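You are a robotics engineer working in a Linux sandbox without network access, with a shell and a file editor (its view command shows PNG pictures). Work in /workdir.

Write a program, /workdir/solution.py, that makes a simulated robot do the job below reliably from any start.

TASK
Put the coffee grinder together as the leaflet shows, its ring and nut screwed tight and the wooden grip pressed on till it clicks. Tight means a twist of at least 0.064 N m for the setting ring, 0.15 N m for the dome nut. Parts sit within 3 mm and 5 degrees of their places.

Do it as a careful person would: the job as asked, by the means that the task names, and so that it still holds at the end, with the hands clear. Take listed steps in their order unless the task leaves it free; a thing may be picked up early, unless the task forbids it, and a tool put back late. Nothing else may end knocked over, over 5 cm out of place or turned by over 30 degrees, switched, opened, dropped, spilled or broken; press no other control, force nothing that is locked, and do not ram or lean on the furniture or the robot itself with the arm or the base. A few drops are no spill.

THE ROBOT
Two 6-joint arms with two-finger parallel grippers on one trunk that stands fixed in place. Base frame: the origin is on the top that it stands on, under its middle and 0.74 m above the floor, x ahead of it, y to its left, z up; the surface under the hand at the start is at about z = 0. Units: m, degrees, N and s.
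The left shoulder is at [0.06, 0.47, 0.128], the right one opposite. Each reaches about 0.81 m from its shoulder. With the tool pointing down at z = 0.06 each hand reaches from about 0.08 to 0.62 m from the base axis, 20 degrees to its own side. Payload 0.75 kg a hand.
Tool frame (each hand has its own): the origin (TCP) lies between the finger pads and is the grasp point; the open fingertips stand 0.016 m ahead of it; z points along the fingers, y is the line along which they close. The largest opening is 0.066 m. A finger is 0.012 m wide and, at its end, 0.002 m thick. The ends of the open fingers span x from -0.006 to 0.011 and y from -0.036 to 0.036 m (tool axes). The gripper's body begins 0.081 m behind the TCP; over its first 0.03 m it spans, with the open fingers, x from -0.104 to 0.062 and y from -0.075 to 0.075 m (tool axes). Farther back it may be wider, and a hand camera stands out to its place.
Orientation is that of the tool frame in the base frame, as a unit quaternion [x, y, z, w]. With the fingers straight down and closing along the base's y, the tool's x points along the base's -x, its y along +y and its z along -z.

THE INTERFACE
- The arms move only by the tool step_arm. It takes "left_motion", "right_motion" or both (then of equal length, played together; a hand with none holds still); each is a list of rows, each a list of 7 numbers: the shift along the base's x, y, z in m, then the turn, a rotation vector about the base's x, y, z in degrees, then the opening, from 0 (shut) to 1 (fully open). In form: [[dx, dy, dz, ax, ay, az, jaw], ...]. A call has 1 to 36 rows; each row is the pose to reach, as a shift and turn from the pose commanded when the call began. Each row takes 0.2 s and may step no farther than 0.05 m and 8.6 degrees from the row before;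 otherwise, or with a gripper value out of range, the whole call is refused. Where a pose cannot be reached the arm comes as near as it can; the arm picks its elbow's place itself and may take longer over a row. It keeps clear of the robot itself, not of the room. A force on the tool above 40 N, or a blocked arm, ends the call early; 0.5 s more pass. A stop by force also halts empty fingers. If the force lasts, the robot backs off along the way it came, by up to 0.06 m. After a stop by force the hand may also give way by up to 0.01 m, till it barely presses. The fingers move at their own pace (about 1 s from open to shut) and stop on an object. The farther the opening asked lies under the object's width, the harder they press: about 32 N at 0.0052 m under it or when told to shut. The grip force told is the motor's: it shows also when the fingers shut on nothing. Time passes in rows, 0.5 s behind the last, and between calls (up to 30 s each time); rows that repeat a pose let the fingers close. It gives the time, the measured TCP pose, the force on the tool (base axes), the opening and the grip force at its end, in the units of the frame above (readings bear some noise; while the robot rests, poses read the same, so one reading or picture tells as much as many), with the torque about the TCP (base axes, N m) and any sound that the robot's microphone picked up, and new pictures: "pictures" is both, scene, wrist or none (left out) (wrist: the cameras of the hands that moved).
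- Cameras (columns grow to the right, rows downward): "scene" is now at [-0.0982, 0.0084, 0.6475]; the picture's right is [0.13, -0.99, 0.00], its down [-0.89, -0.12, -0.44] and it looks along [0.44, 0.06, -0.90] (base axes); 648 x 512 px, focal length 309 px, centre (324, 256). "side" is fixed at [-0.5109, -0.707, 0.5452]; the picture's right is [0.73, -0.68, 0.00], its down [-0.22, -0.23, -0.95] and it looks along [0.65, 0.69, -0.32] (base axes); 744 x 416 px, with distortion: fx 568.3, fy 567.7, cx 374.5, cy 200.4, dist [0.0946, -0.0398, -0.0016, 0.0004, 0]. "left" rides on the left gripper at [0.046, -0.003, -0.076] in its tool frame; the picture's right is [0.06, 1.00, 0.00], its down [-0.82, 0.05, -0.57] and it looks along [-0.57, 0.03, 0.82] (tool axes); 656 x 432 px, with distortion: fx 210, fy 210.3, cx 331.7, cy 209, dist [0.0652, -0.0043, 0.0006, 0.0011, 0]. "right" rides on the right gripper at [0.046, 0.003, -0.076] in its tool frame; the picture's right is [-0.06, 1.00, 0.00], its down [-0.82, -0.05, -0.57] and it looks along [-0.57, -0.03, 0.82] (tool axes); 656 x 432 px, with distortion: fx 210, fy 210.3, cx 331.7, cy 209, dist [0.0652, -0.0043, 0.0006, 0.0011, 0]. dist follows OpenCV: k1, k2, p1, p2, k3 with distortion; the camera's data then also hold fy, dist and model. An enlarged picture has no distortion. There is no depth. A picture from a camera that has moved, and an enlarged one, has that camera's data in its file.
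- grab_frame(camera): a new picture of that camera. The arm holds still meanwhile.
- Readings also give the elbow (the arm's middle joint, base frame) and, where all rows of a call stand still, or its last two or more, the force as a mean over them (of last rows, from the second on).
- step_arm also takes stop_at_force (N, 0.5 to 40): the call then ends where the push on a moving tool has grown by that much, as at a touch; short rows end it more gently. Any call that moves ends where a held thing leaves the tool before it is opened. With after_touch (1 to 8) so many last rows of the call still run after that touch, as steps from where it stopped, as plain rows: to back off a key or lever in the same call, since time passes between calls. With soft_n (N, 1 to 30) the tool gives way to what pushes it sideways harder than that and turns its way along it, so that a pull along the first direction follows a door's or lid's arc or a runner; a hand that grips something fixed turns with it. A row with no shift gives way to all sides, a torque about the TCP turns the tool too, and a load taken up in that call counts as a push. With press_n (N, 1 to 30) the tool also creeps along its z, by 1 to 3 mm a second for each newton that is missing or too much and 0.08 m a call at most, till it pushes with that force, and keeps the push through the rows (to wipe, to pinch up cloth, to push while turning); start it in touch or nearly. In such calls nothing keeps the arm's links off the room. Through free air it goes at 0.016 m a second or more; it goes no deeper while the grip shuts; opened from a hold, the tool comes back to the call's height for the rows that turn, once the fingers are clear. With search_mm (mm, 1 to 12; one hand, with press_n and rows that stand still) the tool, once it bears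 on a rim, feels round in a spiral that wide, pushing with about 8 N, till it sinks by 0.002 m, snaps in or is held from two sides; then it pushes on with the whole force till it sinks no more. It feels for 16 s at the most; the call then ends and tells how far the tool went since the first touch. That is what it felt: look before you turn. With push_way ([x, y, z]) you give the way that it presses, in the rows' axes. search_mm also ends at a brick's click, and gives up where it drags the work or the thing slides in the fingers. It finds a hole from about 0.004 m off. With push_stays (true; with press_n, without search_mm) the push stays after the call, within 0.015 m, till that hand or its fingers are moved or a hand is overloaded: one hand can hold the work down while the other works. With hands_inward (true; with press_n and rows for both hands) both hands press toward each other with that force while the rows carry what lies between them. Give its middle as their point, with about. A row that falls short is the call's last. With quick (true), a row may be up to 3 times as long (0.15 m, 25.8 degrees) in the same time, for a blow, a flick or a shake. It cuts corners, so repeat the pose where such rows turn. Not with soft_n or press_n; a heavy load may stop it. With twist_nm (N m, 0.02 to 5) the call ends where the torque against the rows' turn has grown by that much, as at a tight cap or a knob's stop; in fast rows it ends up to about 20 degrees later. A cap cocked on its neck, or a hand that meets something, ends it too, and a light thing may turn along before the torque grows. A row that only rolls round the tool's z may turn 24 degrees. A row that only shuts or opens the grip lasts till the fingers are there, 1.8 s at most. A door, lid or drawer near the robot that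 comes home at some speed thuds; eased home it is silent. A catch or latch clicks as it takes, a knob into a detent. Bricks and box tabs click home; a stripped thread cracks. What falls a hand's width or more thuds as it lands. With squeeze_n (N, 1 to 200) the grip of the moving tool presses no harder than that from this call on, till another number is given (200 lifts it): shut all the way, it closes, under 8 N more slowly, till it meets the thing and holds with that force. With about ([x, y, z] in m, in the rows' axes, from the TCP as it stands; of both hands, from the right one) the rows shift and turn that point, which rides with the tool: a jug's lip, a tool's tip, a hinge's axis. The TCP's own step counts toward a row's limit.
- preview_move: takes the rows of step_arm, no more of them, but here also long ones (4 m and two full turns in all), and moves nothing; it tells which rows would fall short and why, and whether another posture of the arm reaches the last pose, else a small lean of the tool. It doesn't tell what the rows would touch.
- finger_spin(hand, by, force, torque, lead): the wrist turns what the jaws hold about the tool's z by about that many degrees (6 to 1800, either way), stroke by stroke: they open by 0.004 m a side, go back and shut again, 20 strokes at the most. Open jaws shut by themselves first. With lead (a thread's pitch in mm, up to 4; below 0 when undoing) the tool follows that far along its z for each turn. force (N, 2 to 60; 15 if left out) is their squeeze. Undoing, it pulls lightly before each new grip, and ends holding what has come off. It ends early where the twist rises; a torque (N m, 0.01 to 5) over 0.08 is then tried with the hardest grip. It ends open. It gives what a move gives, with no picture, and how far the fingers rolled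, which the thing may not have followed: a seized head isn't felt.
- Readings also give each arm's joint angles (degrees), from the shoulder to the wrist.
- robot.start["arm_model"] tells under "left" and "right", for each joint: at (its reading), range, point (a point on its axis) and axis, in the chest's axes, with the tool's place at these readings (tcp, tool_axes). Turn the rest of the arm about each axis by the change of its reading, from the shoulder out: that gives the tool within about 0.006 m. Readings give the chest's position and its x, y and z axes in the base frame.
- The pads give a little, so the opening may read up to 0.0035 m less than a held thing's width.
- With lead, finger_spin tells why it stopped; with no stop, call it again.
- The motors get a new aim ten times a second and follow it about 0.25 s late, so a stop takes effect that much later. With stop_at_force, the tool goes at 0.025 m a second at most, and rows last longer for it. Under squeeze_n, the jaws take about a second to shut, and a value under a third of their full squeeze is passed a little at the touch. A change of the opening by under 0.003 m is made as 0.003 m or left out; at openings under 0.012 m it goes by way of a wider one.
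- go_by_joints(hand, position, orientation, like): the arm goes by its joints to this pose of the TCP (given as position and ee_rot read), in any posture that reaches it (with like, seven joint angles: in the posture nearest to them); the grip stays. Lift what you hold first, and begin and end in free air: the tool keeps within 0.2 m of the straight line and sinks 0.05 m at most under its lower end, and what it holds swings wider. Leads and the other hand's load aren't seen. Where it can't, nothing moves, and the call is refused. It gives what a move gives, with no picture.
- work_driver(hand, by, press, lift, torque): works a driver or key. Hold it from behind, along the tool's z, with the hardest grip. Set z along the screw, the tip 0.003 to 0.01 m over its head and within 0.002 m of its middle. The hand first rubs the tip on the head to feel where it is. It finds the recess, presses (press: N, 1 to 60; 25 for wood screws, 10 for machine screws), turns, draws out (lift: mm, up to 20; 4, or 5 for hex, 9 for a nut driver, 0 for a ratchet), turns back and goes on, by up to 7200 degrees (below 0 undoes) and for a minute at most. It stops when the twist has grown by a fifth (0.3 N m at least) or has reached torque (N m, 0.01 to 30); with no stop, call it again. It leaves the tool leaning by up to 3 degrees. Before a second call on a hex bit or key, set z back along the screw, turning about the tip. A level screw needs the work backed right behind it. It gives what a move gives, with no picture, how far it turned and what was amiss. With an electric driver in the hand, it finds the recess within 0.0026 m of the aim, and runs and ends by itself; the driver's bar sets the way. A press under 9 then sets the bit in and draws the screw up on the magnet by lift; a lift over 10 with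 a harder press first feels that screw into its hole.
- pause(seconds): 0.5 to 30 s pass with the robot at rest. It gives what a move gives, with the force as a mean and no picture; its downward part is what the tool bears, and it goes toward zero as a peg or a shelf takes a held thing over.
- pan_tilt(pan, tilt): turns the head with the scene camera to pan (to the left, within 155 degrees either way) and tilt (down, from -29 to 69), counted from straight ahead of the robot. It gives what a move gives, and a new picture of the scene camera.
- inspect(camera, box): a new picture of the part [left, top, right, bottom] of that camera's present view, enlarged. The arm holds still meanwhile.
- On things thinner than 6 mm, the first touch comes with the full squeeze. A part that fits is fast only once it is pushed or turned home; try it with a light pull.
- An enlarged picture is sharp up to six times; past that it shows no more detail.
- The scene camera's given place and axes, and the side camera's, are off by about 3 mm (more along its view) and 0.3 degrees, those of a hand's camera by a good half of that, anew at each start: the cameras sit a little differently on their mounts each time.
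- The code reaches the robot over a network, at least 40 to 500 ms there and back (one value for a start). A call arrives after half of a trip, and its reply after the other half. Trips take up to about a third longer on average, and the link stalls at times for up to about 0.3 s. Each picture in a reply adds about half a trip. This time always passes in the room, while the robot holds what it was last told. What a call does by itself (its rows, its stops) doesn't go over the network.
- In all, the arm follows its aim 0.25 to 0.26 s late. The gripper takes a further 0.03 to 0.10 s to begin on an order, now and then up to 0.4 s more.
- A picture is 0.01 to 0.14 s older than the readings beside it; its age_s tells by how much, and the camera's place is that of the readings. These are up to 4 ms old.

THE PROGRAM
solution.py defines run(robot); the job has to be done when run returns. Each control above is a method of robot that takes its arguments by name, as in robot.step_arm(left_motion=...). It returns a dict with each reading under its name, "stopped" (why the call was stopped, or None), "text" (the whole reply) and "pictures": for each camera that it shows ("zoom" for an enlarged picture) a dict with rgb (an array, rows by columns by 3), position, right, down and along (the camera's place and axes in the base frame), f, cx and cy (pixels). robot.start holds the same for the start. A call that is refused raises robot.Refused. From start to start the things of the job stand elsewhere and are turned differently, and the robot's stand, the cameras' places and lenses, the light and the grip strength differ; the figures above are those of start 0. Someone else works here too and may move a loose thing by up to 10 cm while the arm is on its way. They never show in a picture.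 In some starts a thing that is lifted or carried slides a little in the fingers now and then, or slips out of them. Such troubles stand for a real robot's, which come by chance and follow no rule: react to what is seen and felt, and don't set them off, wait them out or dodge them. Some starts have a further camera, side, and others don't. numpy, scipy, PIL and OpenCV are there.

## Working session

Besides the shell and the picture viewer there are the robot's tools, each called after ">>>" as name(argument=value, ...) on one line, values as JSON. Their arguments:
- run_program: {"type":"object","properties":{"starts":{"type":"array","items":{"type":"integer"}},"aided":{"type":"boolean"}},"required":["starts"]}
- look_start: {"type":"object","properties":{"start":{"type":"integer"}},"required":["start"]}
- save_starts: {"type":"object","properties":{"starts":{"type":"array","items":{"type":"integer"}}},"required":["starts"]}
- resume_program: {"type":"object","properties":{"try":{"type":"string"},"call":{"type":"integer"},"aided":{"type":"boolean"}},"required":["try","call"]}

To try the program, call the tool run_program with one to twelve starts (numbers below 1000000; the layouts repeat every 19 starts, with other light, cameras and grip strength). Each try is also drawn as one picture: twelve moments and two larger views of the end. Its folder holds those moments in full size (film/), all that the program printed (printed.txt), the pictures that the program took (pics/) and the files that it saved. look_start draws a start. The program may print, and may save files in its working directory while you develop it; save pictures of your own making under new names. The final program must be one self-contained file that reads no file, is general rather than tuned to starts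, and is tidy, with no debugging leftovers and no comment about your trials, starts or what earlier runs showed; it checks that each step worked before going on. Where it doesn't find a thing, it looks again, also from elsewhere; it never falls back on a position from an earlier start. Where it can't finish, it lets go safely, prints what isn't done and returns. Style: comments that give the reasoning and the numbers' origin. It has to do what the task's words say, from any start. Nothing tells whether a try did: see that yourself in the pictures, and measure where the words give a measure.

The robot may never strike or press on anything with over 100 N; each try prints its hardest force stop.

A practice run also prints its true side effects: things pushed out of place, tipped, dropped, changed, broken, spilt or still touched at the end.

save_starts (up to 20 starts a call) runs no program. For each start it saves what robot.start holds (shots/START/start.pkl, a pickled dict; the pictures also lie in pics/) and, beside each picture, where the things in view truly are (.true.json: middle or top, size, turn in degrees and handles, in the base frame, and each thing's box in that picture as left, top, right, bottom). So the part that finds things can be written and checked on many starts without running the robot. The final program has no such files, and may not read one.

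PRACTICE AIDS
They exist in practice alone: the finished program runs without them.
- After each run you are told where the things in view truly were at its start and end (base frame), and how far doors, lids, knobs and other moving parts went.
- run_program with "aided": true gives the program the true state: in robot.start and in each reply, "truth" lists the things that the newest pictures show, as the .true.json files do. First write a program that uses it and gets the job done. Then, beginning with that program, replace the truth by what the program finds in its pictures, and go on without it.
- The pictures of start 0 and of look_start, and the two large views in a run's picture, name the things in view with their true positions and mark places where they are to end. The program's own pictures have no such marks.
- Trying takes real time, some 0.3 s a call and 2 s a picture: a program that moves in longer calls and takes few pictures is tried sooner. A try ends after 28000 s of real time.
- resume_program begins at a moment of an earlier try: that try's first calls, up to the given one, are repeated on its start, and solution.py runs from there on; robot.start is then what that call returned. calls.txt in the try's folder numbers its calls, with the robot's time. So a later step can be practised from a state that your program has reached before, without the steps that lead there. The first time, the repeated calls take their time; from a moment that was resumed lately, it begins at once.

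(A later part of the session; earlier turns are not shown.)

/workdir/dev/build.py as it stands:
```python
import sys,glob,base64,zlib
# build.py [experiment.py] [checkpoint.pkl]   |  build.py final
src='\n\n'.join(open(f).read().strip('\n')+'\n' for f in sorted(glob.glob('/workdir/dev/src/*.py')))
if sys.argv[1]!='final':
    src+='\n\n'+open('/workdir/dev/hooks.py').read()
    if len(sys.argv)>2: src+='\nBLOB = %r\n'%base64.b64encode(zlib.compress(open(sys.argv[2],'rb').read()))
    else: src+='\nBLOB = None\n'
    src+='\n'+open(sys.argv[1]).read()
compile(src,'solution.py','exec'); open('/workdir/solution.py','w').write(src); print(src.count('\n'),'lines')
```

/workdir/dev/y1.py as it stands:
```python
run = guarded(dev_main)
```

```bash
cd /workdir/dev; head -c 29000 src/80_steps.py
```

```text
# ---------------------------------------------------------------------------------------------
# The steps of the leaflet
# ---------------------------------------------------------------------------------------------

TAIL = 0.085  # from the crank's hub to its pin
# Where a part's aim lies at each try (mm, and degrees for a keyed part). The first two trust the pictures.
DITHER = [(0, 0, 0), (0, 0, 0), (1.5, 0, -1.5), (-0.8, 1.3, 1.5), (-0.8, -1.3, 3)]


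def see_body(cell, arm):
    if not cell.look(arm, BODY) and not cell.look(None, BODY):
        cell.lose(BODY)
        raise Trouble('the body is not where it was')


def hold_fast(cell, arm):
    if not see_load(cell, arm):
        raise Trouble(f'the {arm.load} has turned in the fingers')


def put_drawer_in(cell):
    """The opening is only 1.4 mm wider than the drawer. So the drawer goes in askew, one corner
    first, is pushed against that side of the opening, and is straightened there."""
    if DRAWER in cell.mounted():
        return shut_drawer(cell)
    tell_front(cell)
    make_room(cell)
    arm, _ = fetch(cell, DRAWER, drawer_run(cell))
    back = pose((0, 0.0566, 0))

    def aim(out, up=0.0, aside=0.0, skew=0.0):
        return drawer_at(cell, out, up) @ back @ pose((aside, 0, 0), rz(skew)) @ inv(back) @ inv(cell.belief.values[DRAWER])

    def standing_out():
        return (DRAWER.hold - apply(inv(drawer_at(cell, 0)) @ cell.frame_of(DRAWER), DRAWER.hold))[1]

    # The drawer's back is over the body's base plate from 98 mm out, and meets the opening at 86 mm.
    arm.travel(aim(0.105, 0.03))
    hold_fast(cell, arm)
    see_body(cell, arm)
    arm.line(aim(0.094, 0.008), speed=0.05)
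    for side, further in ((1, 0), (-1, 0), (1, 1.5 * MM), (-1, 1.5 * MM)):
        hold_fast(cell, arm)
        skew, off = side * rad(8), side * (2.5 * MM + further)
        arm.line(aim(0.093, 0.5 * MM, -off, skew), speed=0.03, free=False)
        arm.settle(aim(0.093, 0.5 * MM, -off, skew), MM, (cell.belief.values[DRAWER] @ back)[:3, 3], 0.8 * MM, tries=3)
        for way in ((0.086, 0, -off, skew), (0.086, 0, off, skew), (0.084, 0, off, skew / 4), (0.078, 0, off / 2), (0.07, 0), (0.058, 0), (0.047, 0)):
            arm.line(aim(*way), speed=0.025, free=False)
            if standing_out() > way[0] + 0.006:
                break
        if standing_out() < 0.066:
            break
        arm.line(aim(0.094, 0.003), speed=0.03, free=False)
        cell.belief.loosen(BODY, spread([1.5, 1.5, 0], [0, 0, 1.5]))
        see_body(cell, arm)
    else:
        raise Trouble('the drawer does not go into its opening')
    out = standing_out()
    cell.hand_over(DRAWER, BODY, spread(1, 1))
    cell.belief.put(DRAWER, inv(cell.frame_of(BODY)) @ drawer_at(cell, out), spread([0.6, 2, 1], [3, 0.5, 1]))
    arm.grip(WIDEST)
    arm.line(shifted(arm.tool(), UP * 0.035 - cell.frame_of(BODY)[:3, 1] * 0.03), speed=0.06)
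    shut_drawer(cell)


def shut_drawer(cell):
    """Pushes on the knob with the fingertips nearly shut."""
    def standing_out():
        return -(inv(drawer_at(cell, 0)) @ cell.frame_of(DRAWER))[1, 3]

    options = []
    for arm, facing, lean in itertools.product(cell.arms, DRAWER.facings, rad(LEANS)):
        pusher = hand_at(np.array([0, -0.0625, 0.02]), facing, lean)
        frames = [drawer_at(cell, out, up) @ pusher for out, up in ((0, 0), (standing_out() + 0.01, 0), (standing_out() + 0.01, 0.03))]
        options.append((burden(cell, arm, frames, 0.005, (DRAWER,)) + abs(lean) + norm(gap(arm.tool(), frames[2])[3:]) / 2, arm, pusher))
    cost, arm, pusher = min(options, key=lambda option: option[0])
    if cost == np.inf:
        raise Trouble('no hand can shut the drawer')
    make_way(cell, arm)
    arm.travel(drawer_at(cell, standing_out() + 0.012, 0.035) @ pusher, 0.005)
    arm.line(drawer_at(cell, standing_out() + 0.012) @ pusher, speed=0.06)
    for out in (0.025, 0.01, *np.arange(0.002, -0.012, -0.003)):
        if out < standing_out():
            arm.line(drawer_at(cell, out) @ pusher, speed=0.04, free=False)
            if arm.miss(drawer_at(cell, out) @ pusher) @ cell.frame_of(BODY)[:3, 1] < (-0.0035 if out < 0 else -0.008):
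                break
    out = max(-(inv(drawer_at(cell, 0) @ pusher) @ arm.tool())[:3, 3] @ pusher[1, :3], 0)
    arm.line(drawer_at(cell, out + 0.012) @ pusher)
    arm.opening = WIDEST
    arm.line(drawer_at(cell, out + 0.04, 0.035) @ pusher)
    cell.belief.loosen(BODY, spread([1, 3, 0], [0, 0, 1.5], cell.frame_of(BODY)))
    cell.belief.put(DRAWER, inv(cell.frame_of(BODY)) @ drawer_at(cell, out), spread([0.6, 1.5, 0.3], 0.4))
    see_body(cell, arm)
    cell.look(arm, DRAWER)
    if standing_out() > 2.2 * MM:
        raise Trouble('the drawer is not shut')


def seat_of(cell, part, yaw, up=0.0):
    """A part's pose on its way down to its seat. Up high it is centred on the shaft's tip, since the
    shaft may lean till the hopper holds it; lower down on the body's axis."""
    if part is GRIP:
        return pose(apply(cell.frame_of(CRANK), (TAIL, 0, 0.008)) + UP * up, rz(yaw))
    body = cell.frame_of(BODY)
    place = apply(body, (0, 0, part.seat + up))
    if SHAFT in cell.mounted():
        tip = apply(cell.frame_of(SHAFT), (0, 0, SHAFT.height))
        place[:2] += (tip - place)[:2] * np.clip((part.seat + up - HOPPER.seat) / 0.06, 0, 1)
    return pose(place, rz(yaw_of(cell.frame_of(SHAFT) if part is CRANK else body) + yaw))


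def put_on(cell, part, mark=None, yaws=None, free=0.0, floor=-4 * MM, within=3 * MM):
    """Takes a part and lowers it onto its seat. The mark is the part by which it is aimed; it
    comes down by the height called free below the grinder's top before it can meet anything.
    Gives the arm, which still holds it."""
    clear = grinder_top(cell) - seat_of(cell, part, 0)[2, 3]
    goals = {yaw: [seat_of(cell, part, yaw, up) for up in (0, clear + 0.018)] for yaw in (part.yaws if yaws is None else yaws)}
    arm, yaw = fetch(cell, part, goals)
    play = {CRANK: rad(9), BURR: rad(2), HOPPER: rad(1.5)}.get(part, 0)

    def aim(up, stray=(0, 0, 0)):
        stray = dither + stray
        return shifted(seat_of(cell, part, yaw + stray[2] * play, up), stray * [MM, MM, 0]) @ inv(cell.belief.values[part])

    def feel_around(up, radius):
        ring = [(radius * np.cos(angle), radius * np.sin(angle), radius * np.sin(2 * angle) / 2) for angle in np.linspace(0, 2 * np.pi, 13)]
        arm.follow([arm.joints_for(aim(up, stray)) for stray in ring], free=False)

    # It first stops short of the axis, where the camera sees past the part.
    dither = np.zeros(3)
    hover = shifted(aim(clear + 0.016), -0.02 * aim(0)[:3, 0] * [1, 1, 0])
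    arm.travel(hover if arm.reaches(hover) else aim(clear + 0.016))
    up = clear - free + 0.004
    for attempt, dither in enumerate(np.array(DITHER)):
        hold_fast(cell, arm)
        see_body(cell, arm)
        if mark:
            see_crank(cell, arm) if mark is CRANK else cell.look(arm, mark)
        if part is SHAFT:  # the hand's camera looks along it and can't tell well how it hangs
            cell.look(None, SHAFT)
        if not attempt and free:
            arm.line(aim(clear + 0.008))
        arm.line(aim(up), speed=0.05, free=not attempt)
        arm.settle(aim(up), 0.7 * MM, cell.belief.values[part][:3, 3], tries=4)
        up = lower(cell, arm, aim, floor)
        for radius in (1.6, 2.6):
            if up > within and part is not SHAFT:
                feel_around(up - 3 * MM, radius)
                up = lower(cell, arm, aim, floor)
        see_load(cell, arm)
        up = (cell.frame_of(part) - seat_of(cell, part, yaw))[2, 3]
        if up < within:
            return arm
        up += 0.006
        arm.line(aim(up), speed=0.03, free=False)
        cell.belief.loosen(BODY, spread([0.5, 0.5, 0], [0, 0, 0.5]))
        if SHAFT in cell.mounted():
            cell.belief.loosen(SHAFT, spread(0, [0.3, 0.3, 10] if HOPPER in cell.mounted() else [1.5, 1.5, 10]))
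    raise Trouble(f'the {part} does not go down onto its seat')


def leave_on(cell, arm, shift=0.6, lean=0.6):
    """Lets a part go on its seat, which centres it to within so many mm and degrees, and sees that it stays."""
    part = arm.load
    let_go(cell, arm, BODY, max(grinder_top(cell), cell.frame_of(part)[2, 3] + part.height) + 0.012)
    seat = seat_of(cell, GRIP, 0, MM) if part is GRIP else cell.frame_of(BODY) @ pose(UP * part.seat, rz(yaw_of(cell.belief.values[part])))
    cell.belief.put(part, inv(cell.frame_of(BODY)) @ seat, spread([shift, shift, 0.7], [lean, lean, 3]))
    if not cell.look(arm, part, least=0.35) and not cell.look(None, part, least=0.35):
        cell.lose(part)
        raise Trouble(f'the {part} is not on its seat')


def put_burr_in(cell):
    leave_on(cell, put_on(cell, BURR, free=0.009))


def put_shaft_in(cell):
    leave_on(cell, put_on(cell, SHAFT, BURR, rad(ALL_ROUND), free=0.019), lean=1.5)


def put_spring_on(cell):
    leave_on(cell, put_on(cell, SPRING, SHAFT), shift=1, lean=1.5)


def put_hopper_on(cell):
    leave_on(cell, put_on(cell, HOPPER, SHAFT, free=0.03), shift=0.4, lean=0.3)
    cell.belief.put(SHAFT, pose(UP * SHAFT.seat, rz(yaw_of(cell.belief.values[SHAFT]))), spread(0.4, [0.25, 0.25, 15]))


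def put_ring_on(cell):
    leave_on(cell, put_on(cell, RING, SHAFT))


def put_washer_on(cell):
    leave_on(cell, put_on(cell, WASHER, SHAFT))


def put_spacer_on(cell):
    leave_on(cell, put_on(cell, SPACER, SHAFT))


def put_crank_on(cell):
    """The crank has to point where the other hand can hold it for the nut. If none of the square's
    four ways does, the shaft is turned first."""
    def choices(turn):
        cranks = {yaw: seat_of(cell, CRANK, yaw - turn) for yaw in SHAFT.yaws}
        goals = {yaw: [crank, shifted(crank, UP * 0.035)] for yaw, crank in cranks.items() if best_hold(cell, crank)}
        return [yaw for yaw, goal in goals.items() if any(burden(cell, arm, [each @ grasp for each in goal], CRANK.width + LOOSE, (CRANK,)) < 1.5
                                                          for (_, _, grasp), arm in itertools.product(grasps(CRANK), cell.arms))]

    arm = nearest_arm(cell)
    for _ in range(3):
        make_way(cell, arm)
        arm.travel(on_axis(arm, apply(cell.frame_of(SHAFT), (0, 0, SHAFT.height + 0.012)), 0) @ pose((-0.025, 0, 0)), WIDEST)
        cell.belief.loosen(SHAFT, spread(0, [0, 0, 30]))
        see_body(cell, arm)
        cell.look(arm, SHAFT)
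        yaws = choices(0)
        if yaws:
            arm = put_on(cell, CRANK, SHAFT, yaws, floor=-1 * MM)
            let_go(cell, arm, BODY, grinder_top(cell) + 0.02)
            return see_crank(cell, arm)
        turn = max(rad([45, 30, 60, 15, 75]), key=lambda turn: len(choices(turn)))
        flats = wrap(yaw_of(on_axis(arm, cell.frame_of(SHAFT)[:3, 3], 0)) - yaw_of(cell.frame_of(SHAFT)), np.pi / 2)
        spin(cell, arm, SHAFT, 0.118, flats, turn)
    raise Trouble('there is no way to put the crank on')


def see_crank(cell, arm):
    """The crank may swing round with the shaft. Till the nut is tight it may also droop by 13 degrees."""
    yaw = yaw_of(cell.belief.values[CRANK])
    for droop, swing in ((0, 8), (6, 8), (12, 8), (0, 30), (10, 30), (0, 90)):
        cell.belief.put(CRANK, pose(UP * CRANK.seat, rz(yaw) @ ry(rad(droop))), spread([0.7, 0.7, 1], [2, 2.5, swing], rz(yaw)))
        if cell.look(arm, CRANK, least=0.5):
            if GRIP in cell.mounted():
                cell.belief.put(GRIP, inv(cell.frame_of(BODY)) @ seat_of(cell, GRIP, 0), spread(1, 1))
            return
    raise Trouble('the crank is not seen on the shaft')


def put_nut_on(cell):
    leave_on(cell, put_on(cell, NUT, SHAFT), lean=1.5)


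# Screwing

STROKE = rad(140)  # the last joint rolls this far to either side


def nearest_arm(cell):
    return min(cell.arms, key=lambda arm: norm(arm.shoulder - cell.frame_of(BODY)[:3, 3]))


def on_axis(arm, point, roll):
    """The tool pointing down with its tips at a point and its last joint at the given angle. The axis
    of that joint passes a millimetre beside the point, so that the part lies well on the pads."""
    frame = pose(point + UP * GRIP_POINT[2], ry(np.pi))
    return frame @ pose(axes=rz(roll - arm.side * arm.joints_for(frame)[5])) @ pose((-MM, 0, 0))


def spin(cell, arm, part, height, roll, angle):
    """Takes the shaft, or the nut on it, at a height on that part, and turns it gently clockwise with all that it carries."""
    def aim(up, roll):
        return on_axis(arm, apply(cell.frame_of(part), UP * (height + up)), roll)

    arm.travel(aim(0.045, roll), part.width + LOOSE)
    see_body(cell, arm)
    cell.look(arm, part)
    arm.line(aim(0, roll), speed=0.05)
    arm.settle(aim(0, roll), MM, (0, 0, GRIP_POINT[2]), MM, tries=4)
    arm.grip(0, 15)
    arm.send([arm.command @ pose(axes=rz(each)) for each in angle * (1 - np.cos(np.linspace(0, np.pi, 4 + int(angle / rad(5))))) / 2])
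    arm.grip(part.width + LOOSE)
    arm.line(aim(0.045, arm.roll()), speed=0.07)
    for each in {SHAFT, CRANK, NUT, GRIP} & {*cell.mounted()}:
        cell.belief.put(each, pose(axes=rz(-angle)) @ cell.belief.values[each], spread(0.5, [0.4, 0.4, 5]))


def wind(arm, tight):
    """One clockwise stroke. Tells whether the twist has come to the tight one."""
    width = arm.width()
    while arm.roll() < STROKE - rad(8):
        if arm.turn(STROKE - arm.roll(), twist_nm=0.08):
            break
        # That stop also comes by chance, so the twist is felt in small steps. Its readings scatter by 0.04 N m.
        twists = []
        while arm.roll() < STROKE + rad(15) and (len(twists) < 4 or max(twists[-3:]) > 0.08):
            arm.turn(rad(3))
            twists.append(arm.twist())
            if np.sum(np.array(twists[-3:]) > tight) > 1:
                return True
            if arm.width() < width - 3 * MM:
                raise Trouble('the fingers have slipped off')
    return False


def screw_down(cell, arm, part, home, pitch, tight, squeeze):
    """Turns a part down its thread, stroke by stroke, till it is tight near the height called home.
    Its height is counted from the turns, which is finer than one picture tells it."""
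    def aim(up, roll=-STROKE):
        return on_axis(arm, apply(cell.frame_of(part), part.hold + UP * up), roll)

    height = min(cell.belief.values[part][2, 3], part.seat)
    arm.travel(aim(grinder_top(cell) + 0.012 - cell.frame_of(part)[2, 3]), part.width + LOOSE)
    see_body(cell, arm)
    cell.look(arm, part)
    for _ in range(14):
        arm.line(aim(0), speed=0.05)
        arm.settle(aim(0), MM, (0, 0, GRIP_POINT[2]), MM, tries=4)
        arm.grip(0, squeeze)
        if abs(arm.width() - part.width + 1.5 * MM) > 4 * MM:
            raise Trouble(f'the fingers missed the {part}')
        arm.send([shifted(arm.command, -UP * 3 * MM)])  # the thread draws the part down
        is_tight = wind(arm, tight)
        height = max(height - pitch * (arm.roll() + STROKE) / (2 * np.pi), home)
        arm.grip(part.width + LOOSE)
        arm.resume()
        arm.follow(arm.between([arm.joints(), arm.joints_for(aim(MM, arm.roll() if is_tight else -STROKE))]))
        cell.belief.put(part, pose(UP * height), spread([0.5, 0.5, 0.3], 0.5))
        cell.look(arm, part, least=0.35)
        if is_tight and height < (home + part.seat) / 2:
            cell.belief.put(part, pose(UP * home), spread([0.5, 0.5, 0.4], 0.4))
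            return
        if is_tight:
            arm.follow(arm.between([arm.joints(), arm.joints_for(aim(MM))]))
    raise Trouble(f'the {part} does not come tight')


def rise(cell, arm):
    arm.line(shifted(arm.tool(), UP * (grinder_top(cell) + 0.015 - apply(arm.tool(), GRIP_POINT)[2])), speed=0.07)


def tighten_ring(cell):
    arm = nearest_arm(cell)
    make_way(cell, arm)
    screw_down(cell, arm, RING, 0.1392, 1.5 * MM, tight=0.14, squeeze=18)
    rise(cell, arm)


def best_hold(cell, crank):
    """How one hand can hold the crank's tail from the side while the other turns the nut over it.
    Gives both arms and the holding tool's pose on the crank, or None."""
    options = []
    for turner, holder in itertools.permutations(cell.arms):
        rolls = [on_axis(turner, apply(cell.frame_of(BODY), UP * NUT.seat), roll) for roll in np.linspace(-STROKE, STROKE, 9)]
        cost = burden(cell, turner, [rolls[4], shifted(rolls[4], UP * 0.03)], NUT.width + LOOSE, PARTS)
        swept = np.concatenate([turner.balls(turner.joints_for(each), NUT.width + LOOSE)[-40:] for each in rolls])
        for lean, skew in itertools.product(rad([-70, 70, -60, -80]), rad([0, 15, -15, 30, -30])):
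            hold = backed(hand_at(np.array([TAIL, 0, 0.004]), np.pi * (lean > 0) + skew, lean), -0.004)
            frames = [crank @ hold, shifted(crank @ hold, -UP * 0.02), backed(crank @ hold, 0.04)]
            total = cost + burden(cell, holder, frames, 0.04, (CRANK,)) + abs(skew)
            if total < np.inf:
                balls = holder.balls(holder.joints_for(frames[0]), 0.022)
                apart = np.min(norm(balls[:, None, :3] - swept[:, :3], axis=2) - balls[:, 3:] - swept[:, 3])
                options += [(total + max(0.03 - apart, 0) * 100, turner, holder, hold)] * bool(apart > 0.008)
    return min(options, key=lambda option: option[0])[1:] if options else None


def level_crank(cell):
    return pose(apply(cell.frame_of(BODY), UP * CRANK.seat), rz(yaw_of(cell.frame_of(CRANK))))


def tighten_nut(cell):
    """The shaft turns freely, so the other hand holds the crank, level, against the twist."""
    way = best_hold(cell, level_crank(cell))
    if not way:
        raise Trouble('no hand can hold the crank')
    turner, holder, hold = way
    planned = level_crank(cell)

    def at_tail(crank):
        return shifted(planned @ hold, apply(crank, (TAIL, 0, 0.004)) - apply(planned, (TAIL, 0, 0.004)))

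    make_way(cell, holder)
    holder.travel(backed(at_tail(cell.frame_of(CRANK)), 0.04), 0.04)
    see_crank(cell, holder)
    if norm(gap(planned, level_crank(cell))[3:]) > rad(15):
        raise Trouble('the crank has swung round')
    holder.line(at_tail(cell.frame_of(CRANK)), speed=0.05)
    holder.settle(at_tail(cell.frame_of(CRANK)), 2 * MM)
    holder.grip(0, 15)
    if not 0.016 < holder.width() < 0.025:
        raise Trouble('the fingers missed the crank')
    goal = at_tail(level_crank(cell))
    holder.line(goal, speed=0.04, free=False)
    holder.line(shifted(goal, -UP * holder.miss(goal)[2]), speed=0.04, free=False)
    cell.belief.put(CRANK, inv(cell.frame_of(BODY)) @ level_crank(cell), spread(0.7, [1, 2, 2]))
    screw_down(cell, turner, NUT, 0.1773, MM, tight=0.27, squeeze=200)
    rise(cell, turner)
    holder.grip(0.04)
    holder.line(backed(holder.tool(), 0.04), speed=0.06)
    holder.park()


# The wooden grip

def swing_crank(cell, yaw):
    """Turns the crank to a direction on the body by its nut; clockwise only, which can't loosen that."""
    arm = nearest_arm(cell)
    for _ in range(5):
        angle = (yaw_of(cell.belief.values[CRANK]) - yaw + rad(3)) % (2 * np.pi) - rad(3)
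        if angle < rad(3):
            return
        angle = min(angle, 2 * STROKE)
        make_way(cell, arm)
        spin(cell, arm, NUT, NUT.hold[2], -angle / 2, angle)
        arm.park()
        see_crank(cell, None)
    raise Trouble('the crank does not stay where it is turned to')


def best_pinch(cell, crank):
    """How a hand can come from the side, with one finger over the grip and one under the crank.
    Gives the cost, the arm and the tool's pose on the crank."""
    options = []
    for arm, skew, side, rise in itertools.product(cell.arms, rad(np.arange(-90, 91, 15)), (1, -1), rad([0, 8])):
        axes = rz(np.pi + skew) @ ry(np.pi / 2 + rise) @ rz(side * np.pi / 2)
        pinch = pose((TAIL, 0, 0.0225) - axes @ (GRIP_POINT - (0, 0, 0.004)), axes)
        cost = burden(cell, arm, [crank @ backed(pinch, away) for away in (0, 0.025, 0.05)], WIDEST, (CRANK, GRIP))
        options.append((cost + abs(skew) / 3 + 4 * rise, arm, pinch))
    return min(options, key=lambda option: option[0])


def put_grip_on(cell):
    """First the crank is turned, if need be, to where the grip can be put on and pressed."""
    def cost(turn):
        crank = level_crank(cell) @ pose(axes=rz(-turn))
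        goals = {yaw: [crank @ pose((TAIL, 0, up), rz(yaw)) for up in (0.008, 0.045)] for yaw in GRIP.yaws}
        pinch = best_pinch(cell, crank)[0]
        return pinch + 1.5 * (turn > 0) + (0 if pinch < np.inf and best_way(cell, GRIP, goals, (CRANK,)) else 3)

    turn = min(rad(np.arange(0, 360, 30)), key=cost) if cost(0) > 1.5 else 0
    swing_crank(cell, yaw_of(cell.belief.values[CRANK]) - turn)
    cell.snaps = 0
    leave_on(cell, put_on(cell, GRIP, CRANK, floor=-1 * MM, within=4.5 * MM), shift=1, lean=1.5)


def press_grip(cell):
    """The grip and the crank's tail are squeezed together, so that the press doesn't tip the grinder."""
    if cell.snaps:
        return
    cost, arm, pinch = best_pinch(cell, level_crank(cell))
    if cost == np.inf:
        raise Trouble('no hand can press the grip')
    make_way(cell, arm)
    arm.travel(backed(cell.frame_of(CRANK) @ pinch, 0.05), WIDEST)
    see_crank(cell, arm)
    arm.line(cell.frame_of(CRANK) @ pinch, speed=0.05)
    arm.settle(cell.frame_of(CRANK) @ pinch, 1.5 * MM)
    arm.grip(0)
    arm.send([arm.command] * 3)
    arm.grip(WIDEST)
    arm.line(backed(arm.tool(), 0.05), speed=0.06)
    see_crank(cell, arm)
    if not cell.snaps:
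        raise Trouble('the grip has not clicked')


def finish(cell):
    """Turns the crank as in the leaflet's last picture, and sees that the parts which show are in place."""
    swing_crank(cell, 0)
    make_way(cell)
    see_body(cell, None)
    missing = [str(part) for part in (HOPPER, NUT, GRIP) if not cell.look(None, part, least=0.35)]
    if missing:
        raise Trouble(f'the {" and the ".join(missing)} cannot be seen in place')


# Each step with the part that it puts on, if any.
STEPS = [('drawer in', put_drawer_in, None), ('ring burr in', put_burr_in, BURR), ('shaft in', put_shaft_in, SHAFT),
         ('spring on', put_spring_on, SPRING), ('hopper on', put_hopper_on, HOPPER), ('setting ring on', put_ring_on, RING),
         ('setting ring tight', tighten_ring, None), ('washer on', put_washer_on, WASHER), ('spacer on', put_spacer_on, SPACER),
         ('crank on', put_crank_on, CRANK), ('dome nut on', put_nut_on, NUT), ('dome nut tight', tighten_nut, None),
         ('wooden grip on', put_grip_on, GRIP), ('wooden grip pressed', press_grip, None), ('last check', finish, None)]
```

```bash
cd /workdir/dev; tail -c +29001 src/80_steps.py; cat src/90_run.py
```

```text
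# ---------------------------------------------------------------------------------------------
# The whole job
# ---------------------------------------------------------------------------------------------

def back_off(cell):
    """After trouble: lets go of the grinder, lifts any load clear of it and takes the hands out of the way."""
    for arm in sorted(cell.arms, key=lambda arm: lean_of(arm.tool()), reverse=True):
        arm.resume()
        if arm.load is BODY:
            cell.hand_over(BODY, None, spread(3, 3))
        with contextlib.suppress(Trouble):
            if arm.load:
                lift_clear(cell, arm)
            elif arm.room([arm.joints()])[0] < 0.01:
                arm.grip(max(arm.opening, arm.width() + LOOSE))
                arm.line(backed(arm.tool(), 0.04), speed=0.06)
    make_way(cell)


def put_down(cell):
    """Empties the hands, standing each part on its foot if the grasp allows."""
    for arm in cell.arms:
        part = arm.load
        if part:
            back, spots = inv(cell.belief.values[part]), free_spots(cell, part)[:200:2]
            socket = [apply(cell.frame_of(BOARD), ON_BOARD[SHAFT])] if BOARD in cell.things() else []
            goals = (goal for tilt in part.tilts for spot in (socket if part is SHAFT and not tilt else spots)
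                     for goal in on_table(part, spot, YAWS, tilt).values() if is_handy(goal[0] @ back))
            goal = next((goal for goal in goals if burden(cell, arm, [each @ back for each in goal], arm.width() + LOOSE, (part,)) < 2), None)
            if goal is None:
                raise Trouble(f'there is no place to put the {part} down')
            set_down(cell, arm, shifted(goal[0], -UP * 0.002))


def stand_up(cell):
    """Brings what has fallen over back onto its foot. The shaft is taken as it lies."""
    for part, _ in itertools.product(cell.things(), range(4)):
        if part is not SHAFT and not is_upright(cell.frame_of(part)):
            turn_up(cell, part)


def attempt(cell, step, part=None):
    """Does a step, unless its part is on already. After trouble it sorts things out and begins anew."""
    troubles = []
    while True:
        try:
            if troubles:
                back_off(cell)
                survey(cell)
                put_down(cell)
                stand_up(cell)
            return None if part in cell.mounted() else step(cell)
        except Trouble as trouble:
            print(f'Trouble: {trouble}.')
            troubles.append(str(trouble))
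            if troubles.count(troubles[-1]) > trouble.patience or len(troubles) > 11:
                raise


def run(robot):
    cell, left_to_do = Cell(robot), list(STEPS)
    try:
        for arm in cell.arms:
            cell.learn_mount(arm)
        attempt(cell, survey)
        while left_to_do:
            attempt(cell, *left_to_do[0][1:])
            del left_to_do[0]
        print('The grinder is put together.')
    except (Trouble, robot.Refused):
        for tidy in (back_off, put_down, make_way):
            with contextlib.suppress(Trouble, robot.Refused):
                tidy(cell)
        print('Not done:', ', '.join(step[0] for step in left_to_do))
```

```bash
cd /workdir/dev; python3 build.py y1.py
```

```text
2707 lines
```

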